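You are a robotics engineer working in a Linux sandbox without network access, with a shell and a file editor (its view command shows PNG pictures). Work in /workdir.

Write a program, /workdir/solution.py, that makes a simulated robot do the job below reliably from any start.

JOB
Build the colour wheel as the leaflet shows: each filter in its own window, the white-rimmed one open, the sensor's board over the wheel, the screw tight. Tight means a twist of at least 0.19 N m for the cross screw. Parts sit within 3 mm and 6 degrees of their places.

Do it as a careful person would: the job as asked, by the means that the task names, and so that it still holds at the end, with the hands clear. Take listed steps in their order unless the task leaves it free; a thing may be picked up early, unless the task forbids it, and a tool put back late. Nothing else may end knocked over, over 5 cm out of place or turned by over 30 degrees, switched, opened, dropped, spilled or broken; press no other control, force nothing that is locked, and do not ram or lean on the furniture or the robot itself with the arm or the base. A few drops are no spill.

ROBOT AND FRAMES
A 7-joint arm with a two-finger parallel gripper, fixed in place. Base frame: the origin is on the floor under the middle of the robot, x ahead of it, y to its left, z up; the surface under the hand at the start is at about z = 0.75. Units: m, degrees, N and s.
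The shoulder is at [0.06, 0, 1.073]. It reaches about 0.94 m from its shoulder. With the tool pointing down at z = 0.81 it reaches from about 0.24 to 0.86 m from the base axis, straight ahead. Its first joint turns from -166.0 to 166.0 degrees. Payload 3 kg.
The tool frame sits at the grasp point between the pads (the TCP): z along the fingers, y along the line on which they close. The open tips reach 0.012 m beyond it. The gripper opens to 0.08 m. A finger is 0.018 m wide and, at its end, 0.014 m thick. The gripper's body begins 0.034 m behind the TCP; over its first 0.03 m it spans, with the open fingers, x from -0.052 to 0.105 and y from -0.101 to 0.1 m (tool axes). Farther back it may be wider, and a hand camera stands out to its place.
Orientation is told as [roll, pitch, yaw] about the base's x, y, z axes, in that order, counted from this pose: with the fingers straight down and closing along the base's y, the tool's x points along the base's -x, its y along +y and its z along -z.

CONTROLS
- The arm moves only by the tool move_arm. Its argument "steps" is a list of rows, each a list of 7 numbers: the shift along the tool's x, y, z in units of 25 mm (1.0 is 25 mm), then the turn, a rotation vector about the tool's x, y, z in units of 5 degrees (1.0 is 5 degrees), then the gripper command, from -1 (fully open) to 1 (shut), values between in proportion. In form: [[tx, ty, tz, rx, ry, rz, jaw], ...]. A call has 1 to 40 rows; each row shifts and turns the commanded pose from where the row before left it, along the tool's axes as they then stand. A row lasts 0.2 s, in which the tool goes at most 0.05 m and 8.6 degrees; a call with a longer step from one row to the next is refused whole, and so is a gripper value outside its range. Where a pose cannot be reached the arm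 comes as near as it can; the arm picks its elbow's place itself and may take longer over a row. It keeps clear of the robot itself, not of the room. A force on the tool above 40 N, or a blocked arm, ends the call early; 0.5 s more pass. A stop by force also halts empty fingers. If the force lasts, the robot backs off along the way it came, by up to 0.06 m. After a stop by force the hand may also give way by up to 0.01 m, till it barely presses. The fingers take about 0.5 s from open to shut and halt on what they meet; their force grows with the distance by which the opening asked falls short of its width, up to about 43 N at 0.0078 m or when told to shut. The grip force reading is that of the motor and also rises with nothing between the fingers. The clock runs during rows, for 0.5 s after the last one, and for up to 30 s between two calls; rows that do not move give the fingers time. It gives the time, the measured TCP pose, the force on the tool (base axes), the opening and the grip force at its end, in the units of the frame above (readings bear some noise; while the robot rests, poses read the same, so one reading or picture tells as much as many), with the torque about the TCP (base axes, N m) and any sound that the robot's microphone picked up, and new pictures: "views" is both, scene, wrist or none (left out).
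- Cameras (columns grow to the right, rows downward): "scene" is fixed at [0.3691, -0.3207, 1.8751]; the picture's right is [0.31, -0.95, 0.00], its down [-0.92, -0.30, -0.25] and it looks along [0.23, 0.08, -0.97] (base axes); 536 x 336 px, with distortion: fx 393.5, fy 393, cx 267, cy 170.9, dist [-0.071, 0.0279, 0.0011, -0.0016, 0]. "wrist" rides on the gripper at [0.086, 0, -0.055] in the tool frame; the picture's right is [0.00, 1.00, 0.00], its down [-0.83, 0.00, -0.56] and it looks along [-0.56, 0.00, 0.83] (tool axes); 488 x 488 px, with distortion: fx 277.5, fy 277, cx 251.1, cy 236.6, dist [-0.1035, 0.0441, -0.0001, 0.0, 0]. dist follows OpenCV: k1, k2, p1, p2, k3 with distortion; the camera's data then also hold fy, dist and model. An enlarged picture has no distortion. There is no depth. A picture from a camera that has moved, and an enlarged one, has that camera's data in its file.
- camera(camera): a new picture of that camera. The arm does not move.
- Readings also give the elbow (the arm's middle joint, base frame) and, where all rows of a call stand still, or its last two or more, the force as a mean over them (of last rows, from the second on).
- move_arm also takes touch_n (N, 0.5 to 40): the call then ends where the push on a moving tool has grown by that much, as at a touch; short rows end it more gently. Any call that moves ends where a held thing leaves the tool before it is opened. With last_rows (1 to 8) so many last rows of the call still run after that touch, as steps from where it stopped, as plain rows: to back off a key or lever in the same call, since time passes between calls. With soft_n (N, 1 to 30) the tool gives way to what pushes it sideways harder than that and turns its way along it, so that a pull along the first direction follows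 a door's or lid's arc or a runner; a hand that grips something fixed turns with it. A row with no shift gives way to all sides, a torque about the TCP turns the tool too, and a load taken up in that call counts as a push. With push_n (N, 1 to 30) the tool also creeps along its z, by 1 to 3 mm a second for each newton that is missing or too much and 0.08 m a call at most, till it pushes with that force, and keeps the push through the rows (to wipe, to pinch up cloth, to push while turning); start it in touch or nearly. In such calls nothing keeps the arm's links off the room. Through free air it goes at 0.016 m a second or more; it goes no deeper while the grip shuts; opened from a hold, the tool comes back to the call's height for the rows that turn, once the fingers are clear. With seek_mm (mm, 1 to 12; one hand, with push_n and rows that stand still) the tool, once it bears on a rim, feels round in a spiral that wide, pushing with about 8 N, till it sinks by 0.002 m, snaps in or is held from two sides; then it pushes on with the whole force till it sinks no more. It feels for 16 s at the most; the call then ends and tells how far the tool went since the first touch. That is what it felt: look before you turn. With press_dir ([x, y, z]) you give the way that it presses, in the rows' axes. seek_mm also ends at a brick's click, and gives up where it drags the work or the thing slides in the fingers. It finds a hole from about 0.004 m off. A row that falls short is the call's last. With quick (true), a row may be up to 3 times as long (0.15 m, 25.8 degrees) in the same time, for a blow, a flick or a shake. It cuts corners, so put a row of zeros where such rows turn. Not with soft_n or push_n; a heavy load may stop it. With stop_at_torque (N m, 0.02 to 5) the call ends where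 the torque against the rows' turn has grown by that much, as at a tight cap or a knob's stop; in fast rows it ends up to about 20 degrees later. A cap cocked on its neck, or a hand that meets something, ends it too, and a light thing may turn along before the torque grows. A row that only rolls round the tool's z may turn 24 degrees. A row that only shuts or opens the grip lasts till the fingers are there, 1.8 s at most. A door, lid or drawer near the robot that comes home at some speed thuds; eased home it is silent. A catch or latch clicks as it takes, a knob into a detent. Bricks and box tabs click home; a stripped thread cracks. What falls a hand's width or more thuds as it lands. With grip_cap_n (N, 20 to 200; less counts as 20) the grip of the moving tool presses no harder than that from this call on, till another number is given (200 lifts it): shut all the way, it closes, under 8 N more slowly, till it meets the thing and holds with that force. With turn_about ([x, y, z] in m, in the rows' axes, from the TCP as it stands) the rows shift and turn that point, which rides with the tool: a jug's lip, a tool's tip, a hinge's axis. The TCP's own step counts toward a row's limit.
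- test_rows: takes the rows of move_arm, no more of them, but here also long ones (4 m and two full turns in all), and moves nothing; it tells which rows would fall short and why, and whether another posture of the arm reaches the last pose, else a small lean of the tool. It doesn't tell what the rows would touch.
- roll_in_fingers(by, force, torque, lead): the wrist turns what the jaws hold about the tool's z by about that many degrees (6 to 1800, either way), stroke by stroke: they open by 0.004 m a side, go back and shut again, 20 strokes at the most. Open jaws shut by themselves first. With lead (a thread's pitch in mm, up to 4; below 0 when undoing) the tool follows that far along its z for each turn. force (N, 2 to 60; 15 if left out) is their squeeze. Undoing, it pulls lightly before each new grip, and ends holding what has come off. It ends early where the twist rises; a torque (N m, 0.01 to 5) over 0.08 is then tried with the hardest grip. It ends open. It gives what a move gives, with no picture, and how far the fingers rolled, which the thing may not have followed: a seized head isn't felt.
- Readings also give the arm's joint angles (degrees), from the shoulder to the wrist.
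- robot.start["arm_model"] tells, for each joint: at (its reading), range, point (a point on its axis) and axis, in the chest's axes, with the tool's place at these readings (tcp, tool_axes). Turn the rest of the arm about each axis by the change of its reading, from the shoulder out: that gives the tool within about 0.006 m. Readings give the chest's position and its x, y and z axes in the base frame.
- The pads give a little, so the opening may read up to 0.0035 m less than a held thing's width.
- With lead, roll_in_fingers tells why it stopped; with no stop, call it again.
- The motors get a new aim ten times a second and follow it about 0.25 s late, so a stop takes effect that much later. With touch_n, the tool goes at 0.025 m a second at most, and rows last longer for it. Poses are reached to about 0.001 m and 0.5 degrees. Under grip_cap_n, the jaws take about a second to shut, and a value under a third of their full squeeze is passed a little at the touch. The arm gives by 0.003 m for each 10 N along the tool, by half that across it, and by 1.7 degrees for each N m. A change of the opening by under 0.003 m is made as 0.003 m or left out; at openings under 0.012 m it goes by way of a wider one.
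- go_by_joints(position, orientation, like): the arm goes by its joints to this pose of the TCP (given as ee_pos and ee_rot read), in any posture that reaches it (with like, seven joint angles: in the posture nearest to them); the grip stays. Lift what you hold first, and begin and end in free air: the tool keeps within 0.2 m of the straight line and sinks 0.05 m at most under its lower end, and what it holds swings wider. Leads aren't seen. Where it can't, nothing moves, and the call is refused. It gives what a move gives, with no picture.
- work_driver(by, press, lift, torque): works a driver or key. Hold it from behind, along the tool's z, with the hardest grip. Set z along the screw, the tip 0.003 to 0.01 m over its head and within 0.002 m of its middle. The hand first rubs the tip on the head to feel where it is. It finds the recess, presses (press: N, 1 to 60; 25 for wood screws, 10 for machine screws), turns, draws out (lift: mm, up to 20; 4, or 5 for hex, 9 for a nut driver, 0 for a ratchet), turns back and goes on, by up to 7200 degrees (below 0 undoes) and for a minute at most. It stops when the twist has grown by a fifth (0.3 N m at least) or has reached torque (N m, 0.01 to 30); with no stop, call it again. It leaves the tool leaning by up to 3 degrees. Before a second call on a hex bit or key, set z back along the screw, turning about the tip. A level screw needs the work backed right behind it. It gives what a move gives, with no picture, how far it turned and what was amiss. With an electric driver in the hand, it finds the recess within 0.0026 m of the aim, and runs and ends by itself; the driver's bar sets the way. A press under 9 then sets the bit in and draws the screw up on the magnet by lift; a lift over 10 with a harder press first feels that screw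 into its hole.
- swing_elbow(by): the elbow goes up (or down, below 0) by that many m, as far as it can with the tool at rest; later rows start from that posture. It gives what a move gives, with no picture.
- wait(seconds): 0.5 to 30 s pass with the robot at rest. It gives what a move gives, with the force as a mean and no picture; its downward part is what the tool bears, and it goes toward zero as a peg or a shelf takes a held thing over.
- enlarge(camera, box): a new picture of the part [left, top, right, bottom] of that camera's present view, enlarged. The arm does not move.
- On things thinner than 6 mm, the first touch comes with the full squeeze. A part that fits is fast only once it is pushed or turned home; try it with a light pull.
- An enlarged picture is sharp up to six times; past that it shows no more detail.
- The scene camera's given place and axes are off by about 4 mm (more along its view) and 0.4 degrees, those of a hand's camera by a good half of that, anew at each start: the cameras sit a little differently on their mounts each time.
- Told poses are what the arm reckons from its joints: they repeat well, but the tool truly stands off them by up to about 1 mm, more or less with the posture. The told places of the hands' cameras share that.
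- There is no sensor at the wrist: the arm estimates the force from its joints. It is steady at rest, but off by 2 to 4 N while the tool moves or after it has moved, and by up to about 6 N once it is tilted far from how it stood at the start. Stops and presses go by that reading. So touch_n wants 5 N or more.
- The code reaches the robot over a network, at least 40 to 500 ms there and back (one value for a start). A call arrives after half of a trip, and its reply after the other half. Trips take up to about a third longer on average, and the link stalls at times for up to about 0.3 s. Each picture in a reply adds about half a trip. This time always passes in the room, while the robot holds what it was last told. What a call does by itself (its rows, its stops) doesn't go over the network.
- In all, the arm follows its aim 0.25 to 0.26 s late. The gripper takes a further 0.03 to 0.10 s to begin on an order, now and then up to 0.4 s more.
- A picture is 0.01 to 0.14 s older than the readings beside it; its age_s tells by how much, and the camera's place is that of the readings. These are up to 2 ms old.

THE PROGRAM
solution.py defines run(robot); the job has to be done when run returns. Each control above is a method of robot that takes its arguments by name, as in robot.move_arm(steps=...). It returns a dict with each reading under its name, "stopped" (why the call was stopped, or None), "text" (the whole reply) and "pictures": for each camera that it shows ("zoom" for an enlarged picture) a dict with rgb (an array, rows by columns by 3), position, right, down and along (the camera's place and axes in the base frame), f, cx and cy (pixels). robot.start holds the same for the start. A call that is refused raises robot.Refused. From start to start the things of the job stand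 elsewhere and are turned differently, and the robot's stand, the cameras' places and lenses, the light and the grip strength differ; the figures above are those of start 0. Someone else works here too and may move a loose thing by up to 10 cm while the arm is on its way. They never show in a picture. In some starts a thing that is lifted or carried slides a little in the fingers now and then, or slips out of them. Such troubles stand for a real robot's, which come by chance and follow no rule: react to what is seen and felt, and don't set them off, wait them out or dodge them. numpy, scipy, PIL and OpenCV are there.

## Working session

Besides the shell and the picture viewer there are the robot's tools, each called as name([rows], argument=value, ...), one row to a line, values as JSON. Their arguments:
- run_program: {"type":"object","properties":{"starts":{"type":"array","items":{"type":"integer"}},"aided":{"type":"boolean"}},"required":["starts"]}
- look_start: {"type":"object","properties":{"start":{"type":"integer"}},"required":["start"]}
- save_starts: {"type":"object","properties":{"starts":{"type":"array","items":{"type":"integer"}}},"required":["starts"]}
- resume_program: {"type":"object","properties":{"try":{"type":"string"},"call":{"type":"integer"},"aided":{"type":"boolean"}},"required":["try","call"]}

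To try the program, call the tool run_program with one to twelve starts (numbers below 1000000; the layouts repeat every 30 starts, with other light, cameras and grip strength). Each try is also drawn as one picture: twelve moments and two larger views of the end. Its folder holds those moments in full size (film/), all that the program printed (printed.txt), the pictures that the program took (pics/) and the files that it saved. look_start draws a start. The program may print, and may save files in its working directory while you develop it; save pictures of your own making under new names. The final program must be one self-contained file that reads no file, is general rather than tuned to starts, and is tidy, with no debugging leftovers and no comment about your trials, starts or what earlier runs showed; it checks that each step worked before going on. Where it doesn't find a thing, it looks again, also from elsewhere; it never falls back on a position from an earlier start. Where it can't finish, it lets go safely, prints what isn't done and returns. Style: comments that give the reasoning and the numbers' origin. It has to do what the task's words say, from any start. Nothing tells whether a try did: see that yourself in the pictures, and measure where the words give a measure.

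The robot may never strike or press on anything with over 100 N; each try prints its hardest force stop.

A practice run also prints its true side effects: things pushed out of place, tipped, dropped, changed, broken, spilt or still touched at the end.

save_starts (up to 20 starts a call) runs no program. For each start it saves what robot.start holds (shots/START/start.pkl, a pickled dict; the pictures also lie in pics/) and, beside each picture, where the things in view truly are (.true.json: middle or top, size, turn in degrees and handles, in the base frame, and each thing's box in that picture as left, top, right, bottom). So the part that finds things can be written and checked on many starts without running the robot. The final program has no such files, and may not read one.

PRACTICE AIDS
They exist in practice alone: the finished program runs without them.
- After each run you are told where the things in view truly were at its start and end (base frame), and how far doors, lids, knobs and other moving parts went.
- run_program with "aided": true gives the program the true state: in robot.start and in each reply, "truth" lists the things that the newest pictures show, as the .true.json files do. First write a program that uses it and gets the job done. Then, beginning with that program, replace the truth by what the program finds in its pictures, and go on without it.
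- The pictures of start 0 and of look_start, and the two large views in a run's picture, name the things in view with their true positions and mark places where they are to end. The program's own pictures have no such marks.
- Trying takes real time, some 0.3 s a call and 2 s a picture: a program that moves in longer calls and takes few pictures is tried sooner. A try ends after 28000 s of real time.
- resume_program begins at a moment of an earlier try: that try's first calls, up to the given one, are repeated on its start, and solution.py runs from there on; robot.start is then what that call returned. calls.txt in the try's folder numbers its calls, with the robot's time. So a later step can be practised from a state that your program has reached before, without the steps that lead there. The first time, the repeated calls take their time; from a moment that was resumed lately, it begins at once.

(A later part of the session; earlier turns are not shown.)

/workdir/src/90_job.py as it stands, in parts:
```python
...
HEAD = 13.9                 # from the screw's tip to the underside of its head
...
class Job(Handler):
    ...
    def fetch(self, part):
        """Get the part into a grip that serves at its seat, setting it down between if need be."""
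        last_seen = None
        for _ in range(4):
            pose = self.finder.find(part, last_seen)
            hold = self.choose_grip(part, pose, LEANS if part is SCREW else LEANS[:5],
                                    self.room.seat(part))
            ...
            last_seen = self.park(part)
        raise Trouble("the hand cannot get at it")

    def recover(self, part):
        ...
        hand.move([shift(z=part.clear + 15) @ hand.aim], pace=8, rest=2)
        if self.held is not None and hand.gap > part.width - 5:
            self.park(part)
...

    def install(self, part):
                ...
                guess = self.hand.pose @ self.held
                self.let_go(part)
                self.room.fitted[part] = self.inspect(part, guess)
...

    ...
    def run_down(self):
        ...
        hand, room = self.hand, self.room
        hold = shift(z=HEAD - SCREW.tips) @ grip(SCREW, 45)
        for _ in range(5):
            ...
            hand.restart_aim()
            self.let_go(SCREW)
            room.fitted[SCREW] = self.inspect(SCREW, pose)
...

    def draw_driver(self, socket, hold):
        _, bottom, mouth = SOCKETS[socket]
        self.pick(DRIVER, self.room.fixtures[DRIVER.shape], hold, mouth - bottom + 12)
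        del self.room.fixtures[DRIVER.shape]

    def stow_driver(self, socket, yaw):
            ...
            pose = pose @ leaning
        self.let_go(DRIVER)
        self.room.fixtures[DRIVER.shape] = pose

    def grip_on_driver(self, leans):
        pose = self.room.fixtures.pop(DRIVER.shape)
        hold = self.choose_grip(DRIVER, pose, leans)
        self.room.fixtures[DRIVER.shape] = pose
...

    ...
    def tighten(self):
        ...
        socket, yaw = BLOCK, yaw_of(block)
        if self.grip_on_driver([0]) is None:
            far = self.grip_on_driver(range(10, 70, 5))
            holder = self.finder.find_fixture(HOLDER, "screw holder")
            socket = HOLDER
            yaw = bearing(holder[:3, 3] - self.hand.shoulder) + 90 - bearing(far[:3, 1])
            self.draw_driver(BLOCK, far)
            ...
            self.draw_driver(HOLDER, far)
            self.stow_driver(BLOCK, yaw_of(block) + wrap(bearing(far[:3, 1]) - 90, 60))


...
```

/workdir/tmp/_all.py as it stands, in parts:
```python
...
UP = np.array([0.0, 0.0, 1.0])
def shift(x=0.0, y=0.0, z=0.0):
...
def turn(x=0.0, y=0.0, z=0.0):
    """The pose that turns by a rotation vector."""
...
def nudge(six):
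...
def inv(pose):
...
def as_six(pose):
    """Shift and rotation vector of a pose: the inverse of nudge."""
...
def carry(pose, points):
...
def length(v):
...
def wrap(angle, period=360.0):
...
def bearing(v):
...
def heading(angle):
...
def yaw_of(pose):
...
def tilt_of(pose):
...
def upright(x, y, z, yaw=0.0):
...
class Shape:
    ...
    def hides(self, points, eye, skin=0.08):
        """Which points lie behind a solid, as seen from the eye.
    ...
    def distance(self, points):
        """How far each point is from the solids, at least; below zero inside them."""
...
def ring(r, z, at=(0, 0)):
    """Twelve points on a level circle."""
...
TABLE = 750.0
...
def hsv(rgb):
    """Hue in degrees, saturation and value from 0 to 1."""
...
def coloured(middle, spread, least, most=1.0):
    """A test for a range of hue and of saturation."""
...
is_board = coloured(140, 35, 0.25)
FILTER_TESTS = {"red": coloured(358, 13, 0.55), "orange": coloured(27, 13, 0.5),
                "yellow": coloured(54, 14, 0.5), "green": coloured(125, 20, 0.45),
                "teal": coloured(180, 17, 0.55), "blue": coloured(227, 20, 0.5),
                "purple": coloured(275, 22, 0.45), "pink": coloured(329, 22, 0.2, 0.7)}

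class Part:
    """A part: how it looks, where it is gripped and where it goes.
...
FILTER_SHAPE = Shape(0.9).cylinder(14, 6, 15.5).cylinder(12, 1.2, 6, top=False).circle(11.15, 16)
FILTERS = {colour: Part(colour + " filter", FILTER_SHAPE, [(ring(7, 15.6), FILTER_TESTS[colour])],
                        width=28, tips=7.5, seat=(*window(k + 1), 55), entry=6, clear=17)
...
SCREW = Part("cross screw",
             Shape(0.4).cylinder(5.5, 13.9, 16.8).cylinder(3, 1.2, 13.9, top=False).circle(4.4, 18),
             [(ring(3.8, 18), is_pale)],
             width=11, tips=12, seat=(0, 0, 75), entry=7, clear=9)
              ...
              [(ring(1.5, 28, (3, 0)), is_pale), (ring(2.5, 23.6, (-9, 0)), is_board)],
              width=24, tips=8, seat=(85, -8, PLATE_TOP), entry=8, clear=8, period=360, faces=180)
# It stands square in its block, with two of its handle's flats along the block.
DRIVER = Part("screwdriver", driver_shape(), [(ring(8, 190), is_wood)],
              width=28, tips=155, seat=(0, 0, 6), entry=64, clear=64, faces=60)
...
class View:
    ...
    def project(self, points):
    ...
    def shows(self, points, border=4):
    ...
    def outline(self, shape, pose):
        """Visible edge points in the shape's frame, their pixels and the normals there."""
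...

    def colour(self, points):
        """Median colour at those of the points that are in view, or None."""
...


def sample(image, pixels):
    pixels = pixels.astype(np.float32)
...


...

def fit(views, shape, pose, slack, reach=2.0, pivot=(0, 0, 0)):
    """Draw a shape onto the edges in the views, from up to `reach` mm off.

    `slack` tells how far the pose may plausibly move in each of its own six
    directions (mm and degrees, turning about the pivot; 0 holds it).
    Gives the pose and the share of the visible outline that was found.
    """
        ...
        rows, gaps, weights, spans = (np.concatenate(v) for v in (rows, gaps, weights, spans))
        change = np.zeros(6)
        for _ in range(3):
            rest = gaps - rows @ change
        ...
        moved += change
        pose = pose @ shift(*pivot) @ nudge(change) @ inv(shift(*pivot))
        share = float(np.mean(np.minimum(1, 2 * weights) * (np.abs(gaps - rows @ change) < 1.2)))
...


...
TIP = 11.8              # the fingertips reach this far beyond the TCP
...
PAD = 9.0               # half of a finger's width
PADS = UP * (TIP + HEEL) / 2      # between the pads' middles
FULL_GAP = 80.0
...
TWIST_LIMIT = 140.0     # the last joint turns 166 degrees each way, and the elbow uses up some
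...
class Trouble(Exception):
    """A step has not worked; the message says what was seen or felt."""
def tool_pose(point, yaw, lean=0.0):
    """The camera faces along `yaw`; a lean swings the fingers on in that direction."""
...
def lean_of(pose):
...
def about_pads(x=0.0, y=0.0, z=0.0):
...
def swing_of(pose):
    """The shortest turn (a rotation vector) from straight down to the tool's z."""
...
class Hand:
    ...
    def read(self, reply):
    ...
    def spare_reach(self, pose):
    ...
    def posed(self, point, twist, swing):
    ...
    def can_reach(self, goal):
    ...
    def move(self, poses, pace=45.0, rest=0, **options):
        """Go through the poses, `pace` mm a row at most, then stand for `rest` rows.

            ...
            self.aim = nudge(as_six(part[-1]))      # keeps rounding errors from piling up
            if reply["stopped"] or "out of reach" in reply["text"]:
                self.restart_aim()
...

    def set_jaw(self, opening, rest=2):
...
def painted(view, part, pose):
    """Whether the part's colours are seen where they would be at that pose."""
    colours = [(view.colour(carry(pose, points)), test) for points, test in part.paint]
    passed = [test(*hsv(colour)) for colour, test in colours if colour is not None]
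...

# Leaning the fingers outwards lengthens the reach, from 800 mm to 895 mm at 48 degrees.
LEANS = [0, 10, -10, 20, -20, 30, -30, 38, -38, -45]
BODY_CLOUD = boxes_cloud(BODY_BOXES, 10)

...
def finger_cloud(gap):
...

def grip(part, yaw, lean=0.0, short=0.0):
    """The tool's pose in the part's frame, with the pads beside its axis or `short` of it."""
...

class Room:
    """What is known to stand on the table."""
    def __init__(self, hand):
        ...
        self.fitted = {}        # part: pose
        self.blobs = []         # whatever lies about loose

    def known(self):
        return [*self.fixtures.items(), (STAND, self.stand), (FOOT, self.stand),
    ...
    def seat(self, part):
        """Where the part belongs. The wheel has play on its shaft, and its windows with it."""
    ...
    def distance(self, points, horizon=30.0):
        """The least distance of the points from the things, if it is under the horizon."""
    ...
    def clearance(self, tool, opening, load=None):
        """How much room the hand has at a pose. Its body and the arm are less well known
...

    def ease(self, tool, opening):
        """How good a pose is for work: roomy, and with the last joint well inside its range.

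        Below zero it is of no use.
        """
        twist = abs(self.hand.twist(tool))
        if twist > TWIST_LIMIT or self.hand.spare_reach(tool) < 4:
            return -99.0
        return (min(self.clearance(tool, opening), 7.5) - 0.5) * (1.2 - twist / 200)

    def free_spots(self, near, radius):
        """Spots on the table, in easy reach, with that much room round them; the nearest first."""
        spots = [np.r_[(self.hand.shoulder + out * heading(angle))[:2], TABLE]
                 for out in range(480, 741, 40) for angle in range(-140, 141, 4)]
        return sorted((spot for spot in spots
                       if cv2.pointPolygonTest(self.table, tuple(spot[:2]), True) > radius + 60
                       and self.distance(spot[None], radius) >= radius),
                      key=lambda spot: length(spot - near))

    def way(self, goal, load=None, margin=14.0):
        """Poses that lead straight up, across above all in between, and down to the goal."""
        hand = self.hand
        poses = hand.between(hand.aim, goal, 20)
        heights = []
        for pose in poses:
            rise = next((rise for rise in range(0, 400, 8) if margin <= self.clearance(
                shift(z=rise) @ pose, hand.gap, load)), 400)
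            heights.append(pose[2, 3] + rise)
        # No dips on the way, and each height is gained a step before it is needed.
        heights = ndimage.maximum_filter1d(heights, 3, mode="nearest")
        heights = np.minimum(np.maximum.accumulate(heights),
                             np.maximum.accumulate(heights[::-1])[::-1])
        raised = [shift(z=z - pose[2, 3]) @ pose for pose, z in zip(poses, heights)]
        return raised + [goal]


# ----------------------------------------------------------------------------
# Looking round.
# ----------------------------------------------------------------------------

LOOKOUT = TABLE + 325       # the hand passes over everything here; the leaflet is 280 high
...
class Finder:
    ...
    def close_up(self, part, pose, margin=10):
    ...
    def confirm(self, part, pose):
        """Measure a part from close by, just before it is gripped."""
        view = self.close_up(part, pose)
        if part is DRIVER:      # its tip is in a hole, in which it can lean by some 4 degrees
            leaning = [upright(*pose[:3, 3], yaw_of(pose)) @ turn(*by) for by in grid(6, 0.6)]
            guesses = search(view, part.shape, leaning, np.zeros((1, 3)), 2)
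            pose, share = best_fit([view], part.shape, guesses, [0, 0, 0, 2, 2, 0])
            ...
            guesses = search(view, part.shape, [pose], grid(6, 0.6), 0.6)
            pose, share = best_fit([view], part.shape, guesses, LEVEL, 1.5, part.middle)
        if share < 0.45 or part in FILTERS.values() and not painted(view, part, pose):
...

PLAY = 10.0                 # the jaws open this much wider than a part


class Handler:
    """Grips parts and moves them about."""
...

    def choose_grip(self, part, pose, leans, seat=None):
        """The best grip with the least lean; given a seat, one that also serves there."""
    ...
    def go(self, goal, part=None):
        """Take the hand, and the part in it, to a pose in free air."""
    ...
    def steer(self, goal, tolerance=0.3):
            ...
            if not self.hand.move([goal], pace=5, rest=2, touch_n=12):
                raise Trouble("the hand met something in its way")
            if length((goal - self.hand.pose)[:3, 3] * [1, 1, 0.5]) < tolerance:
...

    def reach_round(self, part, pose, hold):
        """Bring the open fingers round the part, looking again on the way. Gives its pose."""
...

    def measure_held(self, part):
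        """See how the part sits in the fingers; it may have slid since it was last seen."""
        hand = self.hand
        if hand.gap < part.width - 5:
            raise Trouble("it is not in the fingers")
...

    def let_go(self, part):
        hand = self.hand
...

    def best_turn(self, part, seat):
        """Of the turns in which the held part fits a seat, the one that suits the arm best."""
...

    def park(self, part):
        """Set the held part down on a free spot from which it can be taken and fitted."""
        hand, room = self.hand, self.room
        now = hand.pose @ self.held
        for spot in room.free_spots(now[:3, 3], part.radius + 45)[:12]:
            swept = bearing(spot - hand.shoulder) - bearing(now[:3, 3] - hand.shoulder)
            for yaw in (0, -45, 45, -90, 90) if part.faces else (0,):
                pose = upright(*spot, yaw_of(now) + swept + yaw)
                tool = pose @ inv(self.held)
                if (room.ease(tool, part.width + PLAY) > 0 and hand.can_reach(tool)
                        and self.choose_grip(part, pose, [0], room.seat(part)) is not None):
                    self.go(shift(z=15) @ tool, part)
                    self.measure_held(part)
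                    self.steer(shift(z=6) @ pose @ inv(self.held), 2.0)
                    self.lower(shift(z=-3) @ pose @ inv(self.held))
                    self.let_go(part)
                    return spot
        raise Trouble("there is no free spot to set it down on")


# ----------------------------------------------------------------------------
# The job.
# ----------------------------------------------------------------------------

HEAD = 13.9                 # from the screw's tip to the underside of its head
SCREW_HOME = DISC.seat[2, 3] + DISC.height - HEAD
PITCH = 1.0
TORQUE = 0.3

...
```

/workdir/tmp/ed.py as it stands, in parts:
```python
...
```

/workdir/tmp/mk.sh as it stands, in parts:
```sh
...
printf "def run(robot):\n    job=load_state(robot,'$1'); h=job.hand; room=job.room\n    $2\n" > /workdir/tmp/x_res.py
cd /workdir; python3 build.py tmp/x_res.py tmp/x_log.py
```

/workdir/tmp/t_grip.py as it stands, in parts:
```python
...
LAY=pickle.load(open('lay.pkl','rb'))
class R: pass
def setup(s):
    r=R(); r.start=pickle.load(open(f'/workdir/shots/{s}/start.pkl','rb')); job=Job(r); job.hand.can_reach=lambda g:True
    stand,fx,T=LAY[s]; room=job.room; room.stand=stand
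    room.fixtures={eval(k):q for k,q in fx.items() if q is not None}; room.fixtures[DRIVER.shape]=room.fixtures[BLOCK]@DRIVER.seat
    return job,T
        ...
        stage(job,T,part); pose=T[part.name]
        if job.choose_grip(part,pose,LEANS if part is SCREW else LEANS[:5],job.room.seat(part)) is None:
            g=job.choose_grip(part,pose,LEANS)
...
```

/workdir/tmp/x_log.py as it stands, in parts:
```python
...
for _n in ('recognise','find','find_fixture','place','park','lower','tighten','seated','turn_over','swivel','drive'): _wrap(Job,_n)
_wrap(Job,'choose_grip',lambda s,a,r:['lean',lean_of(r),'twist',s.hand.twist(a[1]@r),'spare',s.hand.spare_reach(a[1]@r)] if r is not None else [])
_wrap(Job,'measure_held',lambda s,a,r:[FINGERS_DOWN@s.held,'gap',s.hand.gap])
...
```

```bash
cd /workdir && cp -r src tmp/src_025 && python3 - <<'E'
import sys; sys.path.insert(0,'tmp')
from ed import sub
def between(f,a,b,new):
    import glob
    f=glob.glob('src/%s*'%f)[0]; s=open(f).read(); i=s.index(a); j=s.index(b,i) if b else len(s); open(f,'w').write(s[:i]+new+s[j:])
open('tmp/ed.py','a').write('''

def between(f,a,b,new):
    import glob
    f=glob.glob('/workdir/src/%s*'%f)[0] if '/' not in f else f
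    s=open(f).read(); i=s.index(a); j=s.index(b,i) if b else len(s); open(f,'w').write(s[:i]+new+s[j:])
''')
# colours
sub('30','"red": coloured(358, 13, 0.55)','"red": coloured(1, 12, 0.64)')
sub('30','coloured(329, 22, 0.2, 0.7)','coloured(333, 22, 0.25, 0.66)')
sub('30','''FILTERS = {colour: Part(colour + " filter", FILTER_SHAPE, [(ring(7, 15.6), FILTER_TESTS[colour])],''','''FILTER_SKIN = np.vstack([ring(7, 15.6), ring(12.5, 16), ring(13, 12)])
FILTERS = {colour: Part(colour + " filter", FILTER_SHAPE, [(FILTER_SKIN, FILTER_TESTS[colour])],''')
between('40','    def colour(self','def sample','''    def colour(self, points, glossy):
        """Median colour at those of the points that are in view, or None.

        Glare bleaches glossy things, so only the most saturated fifth of their points counts.
        """
        points = points[self.shows(points)]
        if len(points) < 3:
            return None
        colours = sample(cv2.blur(self.rgb, (3, 3)), self.project(points)[None])[0]
        saturation = hsv(colours)[1]
        return np.median(colours[saturation >= np.percentile(saturation, 80 * glossy)], axis=0)


''')
sub('60','''    colours = [(view.colour(carry(pose, points)), test) for points, test in part.paint]''','''    colours = [(view.colour(carry(pose, points), part.shape is FILTER_SHAPE), test)
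               for points, test in part.paint]''')
sub('30','period=360, faces=180)','period=360, faces=90)')
# level fits
sub('40','pivot=(0, 0, 0)):','pivot=(0, 0, 0), level=False):')
sub('40','''    directions (mm and degrees, turning about the pivot; 0 holds it).
    Gives''','''    directions, or with `level` in the room's (mm and degrees, turning about the
    pivot; 0 holds it).
    Gives''')
sub('40','''        change = np.zeros(6)
        for _ in range(3):''','''        axes = np.kron(np.eye(2), pose[:3, :3].T if level else np.eye(3))
        rows = rows @ axes
        change = np.zeros(6)
        for _ in range(3):''')
sub('40','nudge(change) @ inv','nudge(axes @ change) @ inv')
sub('50','''if reply["stopped"] or "out of reach" in reply["text"]:''','''if reply["stopped"] or "out of reach" in reply["text"] or "leant on" in reply["text"]:''')
# grips
between('70','# Leaning the fingers','BODY_CLOUD','''PLAY = 10.0             # the jaws open this much wider than a part
# Close to the table, the hand can lean this far before its box or its camera touches.
LOW_LEANS = (-48, 28)
''')
between('70','def grip(','class Room','''class Grip:
    """A way to take a part: the jaws' opening and the tool's pose in the part's frame.

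    Leaning the fingers outwards lengthens the reach, from 800 mm to 895 mm at 48 degrees.
    short, rise: the pads stop short of the part's axis, or higher up than usual.
    roll, aside: the jaws come down rolled, or wide open and to one side (-1 or 1). As
        they shut they draw the part straight, as they do when they meet flat faces askew;
        `shut` is the tool's pose then.
    """

    def __init__(self, part, yaw, lean=0, short=0, rise=0, roll=0, aside=0):
        def tool_at(yaw, roll):
            cos, sin, _ = heading(lean)
            height = part.tips + rise + TIP * cos + (PAD - 2) * abs(sin)    # rounded corners
            tool = tool_pose(UP * height - heading(yaw) * (PADS[2] * sin + short), yaw, lean)
            tool = tool @ about_pads(x=roll)
            across = carry(inv(tool), part.corners[part.corners[:, 2] > part.tips])[:, 1]
            return tool @ shift(y=(across.max() + across.min()) / 2), np.ptp(across) + PLAY

        self.askew = wrap(yaw, part.faces) if part.faces else 0
        self.shut, _ = tool_at(yaw - self.askew, 0)
        tool, needed = tool_at(yaw, roll)
        self.opening = FULL_GAP if aside else needed
        self.tool = tool @ shift(y=aside * (self.opening - needed) / 2)
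        self.cost = (abs(self.askew) / 5 + abs(short) / 2 + abs(rise) / 3 + abs(roll) / 3
                     + 4 * abs(aside))
        # How much of the part's height lies between the pads, in mm.
        flat = part.width / 3 if part.faces == 90 else 0
        flank = (np.outer(np.arange(part.tips, part.height - 1, 0.25), UP)
                 - heading(yaw - self.askew) * np.clip(short, -flat, flat))
        self.overlap = (np.abs(carry(inv(self.shut), flank) - PADS).max(1) < PAD - 0.5).sum() / 4


''')
between('70','    def ease(','    def free_spots','''    def ease(self, tool, opening):
        """How good a pose is for work: roomy, and well inside the arm's and last joint's range.

        Below zero it is of no use. The first 2 mm of room matter most, and 7 mm are enough.
        """
        twist = abs(self.hand.twist(tool))
        leeway = min(self.hand.spare_reach(tool) - 3, (TWIST_LIMIT - twist) / 2)
        if leeway > -30:
            leeway = min(leeway, self.clearance(tool, opening) - 0.5)
        return (min(leeway, 7) + 4 * min(leeway, 2)) * (1 - twist / 400)

    def hidden(self, point, eye):
        return any(shape.hides(carry(inv(pose), [point]), carry(inv(pose), eye))[0]
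                   for shape, pose in self.known())

    def rate(self, part, pose, grip):
        """A grip's ease, and what it costs in risks and in further handling."""
        tool = pose @ grip.tool
        fingers = carry(tool, finger_cloud(round(grip.opening)))
        graze = min(fingers[:, 2].min() - TABLE,
                    part.shape.distance(carry(inv(pose), fingers)).min())
        ease = min(self.ease(tool, grip.opening), 30 * graze, 10 * (grip.overlap - 2.5),
                   5 * self.hand.spare_reach(shift(z=part.clear + 15) @ tool))
        cost = grip.cost + length(swing_of(tool)) / 6
        if ease > 0:
            eye = (hover(part, pose, tool) @ self.hand.mount)[:3, 3]
            cost += 4 * self.hidden(carry(pose, part.middle), eye)
            cost += 12 * any(length(as_six(inv(snag) @ tool)) < 25 for snag in self.snags)
        if tilt_of(pose) > 30:      # it should be possible to set it down upright
            lean = lean_of(grip.shut)
            cost += abs(lean - np.clip(lean, *LOW_LEANS))
        return ease, cost

    def plain_grips(self, part, pose, leans, seat=None):
        """Firm and straight grips, the best first; given a seat, those that serve there too."""
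        @functools.lru_cache(maxsize=None)
        def ease_at_seat(yaw, lean):
            grip = Grip(part, yaw, lean)
            return max(self.ease(seat @ turned @ grip.tool, grip.opening) for turned in part.turns)

        options = []
        for lean, yaw in itertools.product(leans, range(0, 360, part.faces or 10)):
            grip = Grip(part, yaw, lean)
            ease, cost = self.rate(part, pose, grip)
            if ease > 0 and seat is not None:
                ease = min(ease, 4 * ease_at_seat(yaw % (part.period or 10), lean))
            if ease > 0:
                options.append((ease - cost, grip))
        return [grip for _, grip in sorted(options, key=lambda option: -option[0])]

    def any_grips(self, part, pose):
        """Grips for a part that is far out, hemmed in or tipped over, the best first.

        The best plain grips, even if of no use, are improved by small random changes.
        """
        steps = np.array([5, 4, 2, 2, 6, 1])
        # Slender things would be pushed over by jaws that come from one side.
        sideways = 0 if part in (SCREW, DRIVER) else 1
        limits = [720, 180, 14, 10, 12 * sideways, sideways]

        @functools.lru_cache(maxsize=None)
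        def rated(*numbers):
            grip = Grip(part, *numbers)
            if ((np.abs(numbers) > limits).any() or abs(grip.askew) > part.faces / 3.3
                    or length(swing_of(pose @ grip.tool)) > 66):
                return -np.inf, -np.inf, grip
            ease, cost = self.rate(part, pose, grip)
            return ease - cost, ease, grip

        starts = itertools.product(range(0, 360, part.faces or 15), range(-170, 180, 10), [0], [0],
                                   [0], [0])
        dice, options = np.random.default_rng(len(self.snags)), []
        for best in sorted(starts, key=lambda numbers: -rated(*numbers)[0])[:10]:
            for _ in range(250):
                trial = tuple(best + steps * dice.integers(-2, 3, 6) * (dice.random(6) < 0.4))
                if rated(*trial)[0] > rated(*best)[0]:
                    best = trial
            options.append(rated(*best))
        return [grip for _, ease, grip in sorted(options, key=lambda option: -option[0]) if ease > 0]

''')
sub('70','''class Room:''','''def hover(part, pose, tool, room=8.0):
    """The tool's pose lifted till the fingertips are clear above the part."""
    tips = carry(tool, finger_cloud(part.width))[:, 2].min()
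    return shift(z=carry(pose, part.corners)[:, 2].max() + room - tips) @ tool


class Room:''')
sub('70','''        self.blobs = []         # whatever lies about loose
''','''        self.blobs = []         # whatever lies about loose
        self.snags = []         # tool poses on the way to which the hand met something unknown
''')
between('80','PLAY = 10.0','class Handler','')
between('80','    def choose_grip','    def go(','''    def choose_grip(self, pose, grips):
        """The first of the grips that the arm itself finds in reach."""
        return next((grip for grip in grips[:12] if self.hand.can_reach(pose @ grip.tool)), None)

''')
sub('80','''                raise Trouble("the hand met something in its way")''','''                self.room.snags.append(goal)
                raise Trouble("the hand met something in its way")''')
between('80','    def reach_round','    def measure_held','''    def reach_round(self, part, pose, grip):
        """Bring the open fingers round the part, looking again on the way. Gives its pose."""
        self.hand.opening = grip.opening
        self.go(hover(part, pose, pose @ grip.tool))
        pose = self.finder.confirm(part, pose)
        self.steer(hover(part, pose, pose @ grip.tool), 2.0)
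        self.steer(pose @ grip.tool, 0.6)
        return pose

    def pick(self, part, pose, grip, lift=12 * UP):
        hand = self.hand
        pose = self.reach_round(part, pose, grip)
        if grip.opening == FULL_GAP:        # one finger sweeps the part along, so go slowly
            for opening in np.arange(FULL_GAP - 7, part.width, -7):
                hand.set_jaw(opening, rest=1)
        hand.set_jaw(0)
        self.held = inv(hand.pose) @ pose @ grip.tool @ inv(grip.shut)
        hand.move([shift(*lift) @ hand.aim], pace=8, rest=2)
        self.measure_held(part)

''')
sub('80','if hand.gap < part.width - 5:','if hand.gap < part.width / 3:')
between('80','    def let_go','    def best_turn','''    def let_go(self, part, pose):
        hand = self.hand
        hand.set_jaw(max(hand.gap, part.width) + PLAY)
        self.held = None
        hand.move([hover(part, pose, hand.aim, 14)], pace=12, rest=2)

''')
between('80','    def park',None,'''    def park(self, part):
        """Set the held part down on a free spot, as upright as the grip allows.

        A part that is upside down is laid on its side first. Gives its pose.
        """
        hand, room = self.hand, self.room
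        lean = lean_of(inv(self.held))
        lean = np.clip(lean - 90 * np.sign(lean) * (abs(lean) > 100), *LOW_LEANS)
        load = np.vstack([carry(self.held, part.corners), finger_cloud(part.width)])
        now = carry(hand.pose, PADS)
        for spot in room.free_spots(now, part.extent + 45)[:12]:
            for twist in sorted(range(-110, 111, 22), key=lambda twist: abs(twist - hand.wound)):
                tool = hand.posed(spot, twist, np.zeros(3)) @ turn(y=-lean)
                tool = shift(z=TABLE - carry(tool, load)[:, 2].min()) @ tool
                pose = tool @ self.held
                if room.ease(tool, hand.gap + PLAY) <= 0 or not hand.can_reach(tool):
                    continue
                if part.faces and tilt_of(pose) < 30 and not room.plain_grips(
                        part, upright(*pose[:2, 3], TABLE, yaw_of(pose)), [0], room.seat(part)):
                    continue
                self.go(shift(z=12) @ tool, part)
                self.lower(shift(z=-2) @ tool)
                self.let_go(part, pose)
                return pose
        raise Trouble("there is no free spot to set it down on")


''')
sub('80','''        view = self.close_up(part, pose)
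        if part is DRIVER:  ''','''        view = self.close_up(part, pose)
        if len(view.outline(part.shape, pose)[0]) < 40:
            return pose         # hidden from here, so the last measurement has to do
        if part is DRIVER:  ''')
sub('80','LEVEL, 1.5, part.middle)','LEVEL, 1.5, part.middle, True)')
between('90','            hold = self.choose_grip(part, pose, LEANS if','        raise Trouble("the hand cannot','''            grip = self.choose_grip(pose, room.plain_grips(part, pose, (0, 8, -8, 18, -18),
                                                           room.seat(part)))
            if grip is not None:
                return self.pick(part, pose, grip)
            grip = self.choose_grip(pose, room.any_grips(part, pose))
            if grip is None:
                break
            self.pick(part, pose, grip)
            if part is SCREW and abs(lean_of(grip.shut)) < 55:
                return          # there is room to lean at its seat, and it topples easily
            last_seen = self.park(part)[:3, 3]
''')
sub('90','''        last_seen = None
''','''        room, last_seen = self.room, None
''')
sub('90','hand.gap > part.width - 5','hand.gap > part.width / 3')
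sub('90','self.let_go(part)','self.let_go(part, guess)')
sub('90','self.let_go(SCREW)','self.let_go(SCREW, pose)')
sub('90','self.let_go(DRIVER)','self.let_go(DRIVER, pose)')
sub('90','hold = shift(z=HEAD - SCREW.tips) @ grip(SCREW, 45)','hold = Grip(SCREW, 45, rise=HEAD - SCREW.tips)')
sub('90','''        self.pick(DRIVER, self.room.fixtures[DRIVER.shape], hold, mouth - bottom + 12)''','''        pose = self.room.fixtures[DRIVER.shape]
        self.pick(DRIVER, pose, hold, (mouth - bottom + 12) * pose[:3, 2])''')
sub('90','''grip_on_driver(self, leans):''','''grip_on_driver(self, plain):''')
sub('90','''self.choose_grip(DRIVER, pose, leans)''','''self.choose_grip(pose, self.room.plain_grips(DRIVER, pose, [0]) if plain else self.room.any_grips(DRIVER, pose))''')
s=open('src/90_job.py').read().replace('grip_on_driver([0])','grip_on_driver(True)').replace('grip_on_driver(range(10, 70, 5))','grip_on_driver(False)').replace('wrap(bearing(far[:3, 1]) - 90, 60)','far.askew').replace('far[:3, 1]','far.shut[:3, 1]')
open('src/90_job.py','w').write(s)
sub('tmp/x_log.py',"""_wrap(Job,'choose_grip',lambda s,a,r:['lean',lean_of(r),'twist',s.hand.twist(a[1]@r),'spare',s.hand.spare_reach(a[1]@r)] if r is not None else [])""",
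"""_gi=Grip.__init__
def _ginit(s,part,*a,**k): _gi(s,part,*a,**k); s.n=[int(x) for x in a]
Grip.__init__=_ginit; Grip.__str__=lambda s:''
_wrap(Job,'choose_grip',lambda s,a,r:['GRIP',repr(r.n),'twist',s.hand.twist(a[0]@r.tool),'spare',s.hand.spare_reach(a[0]@r.tool),'clear',s.room.clearance(a[0]@r.tool,r.opening)] if r is not None else [])""")
between('tmp/t_grip.py',"        if job.choose_grip","    if out:","""        if not job.room.plain_grips(part,pose,(0,8,-8,18,-18),job.room.seat(part)):
            g=job.room.any_grips(part,pose)
            out.append('%s r%.0f %s'%(part.name.split()[0],np.hypot(pose[0,3]-60,pose[1,3]),desc(job,pose,g)))
    pose=job.room.fixtures.pop(DRIVER.shape)
    if not job.room.plain_grips(DRIVER,pose,[0]): out.append('D '+desc(job,pose,job.room.any_grips(DRIVER,pose)))
""")
sub('tmp/t_grip.py','class R: pass',"""class R: pass
_gi=Grip.__init__
def _ginit(s,part,*a,**k): _gi(s,part,*a,**k); s.n=[int(x) for x in a]
Grip.__init__=_ginit
def desc(job,pose,g): return 'NONE' if not g else '%s c%.0f s%.0f'%(' '.join(map(str,g[0].n)),job.room.clearance(pose@g[0].tool,g[0].opening),job.hand.spare_reach(pose@g[0].tool))""")
E
cd tmp; time (python3 t_grip.py $(seq 0 14) > o1.txt & python3 t_grip.py $(seq 15 29) > o2.txt; wait); cat o1.txt o2.txt
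```

```text
Traceback (most recent call last):
  File "<stdin>", line 281, in <module>
  File "<stdin>", line 5, in between
IndexError: list index out of range
Traceback (most recent call last):
  File "/workdir/tmp/t_grip.py", line 21, in <module>
    if job.choose_grip(part,pose,LEANS if part is SCREW else LEANS[:5],job.room.seat(part)) is None:
                                                             ^^^^^
NameError: name 'LEANS' is not defined
Traceback (most recent call last):
  File "/workdir/tmp/t_grip.py", line 21, in <module>
    if job.choose_grip(part,pose,LEANS if part is SCREW else LEANS[:5],job.room.seat(part)) is None:
                                                             ^^^^^
NameError: name 'LEANS' is not defined

real	0m0.793s
user	0m1.264s
sys	0m0.139s
```

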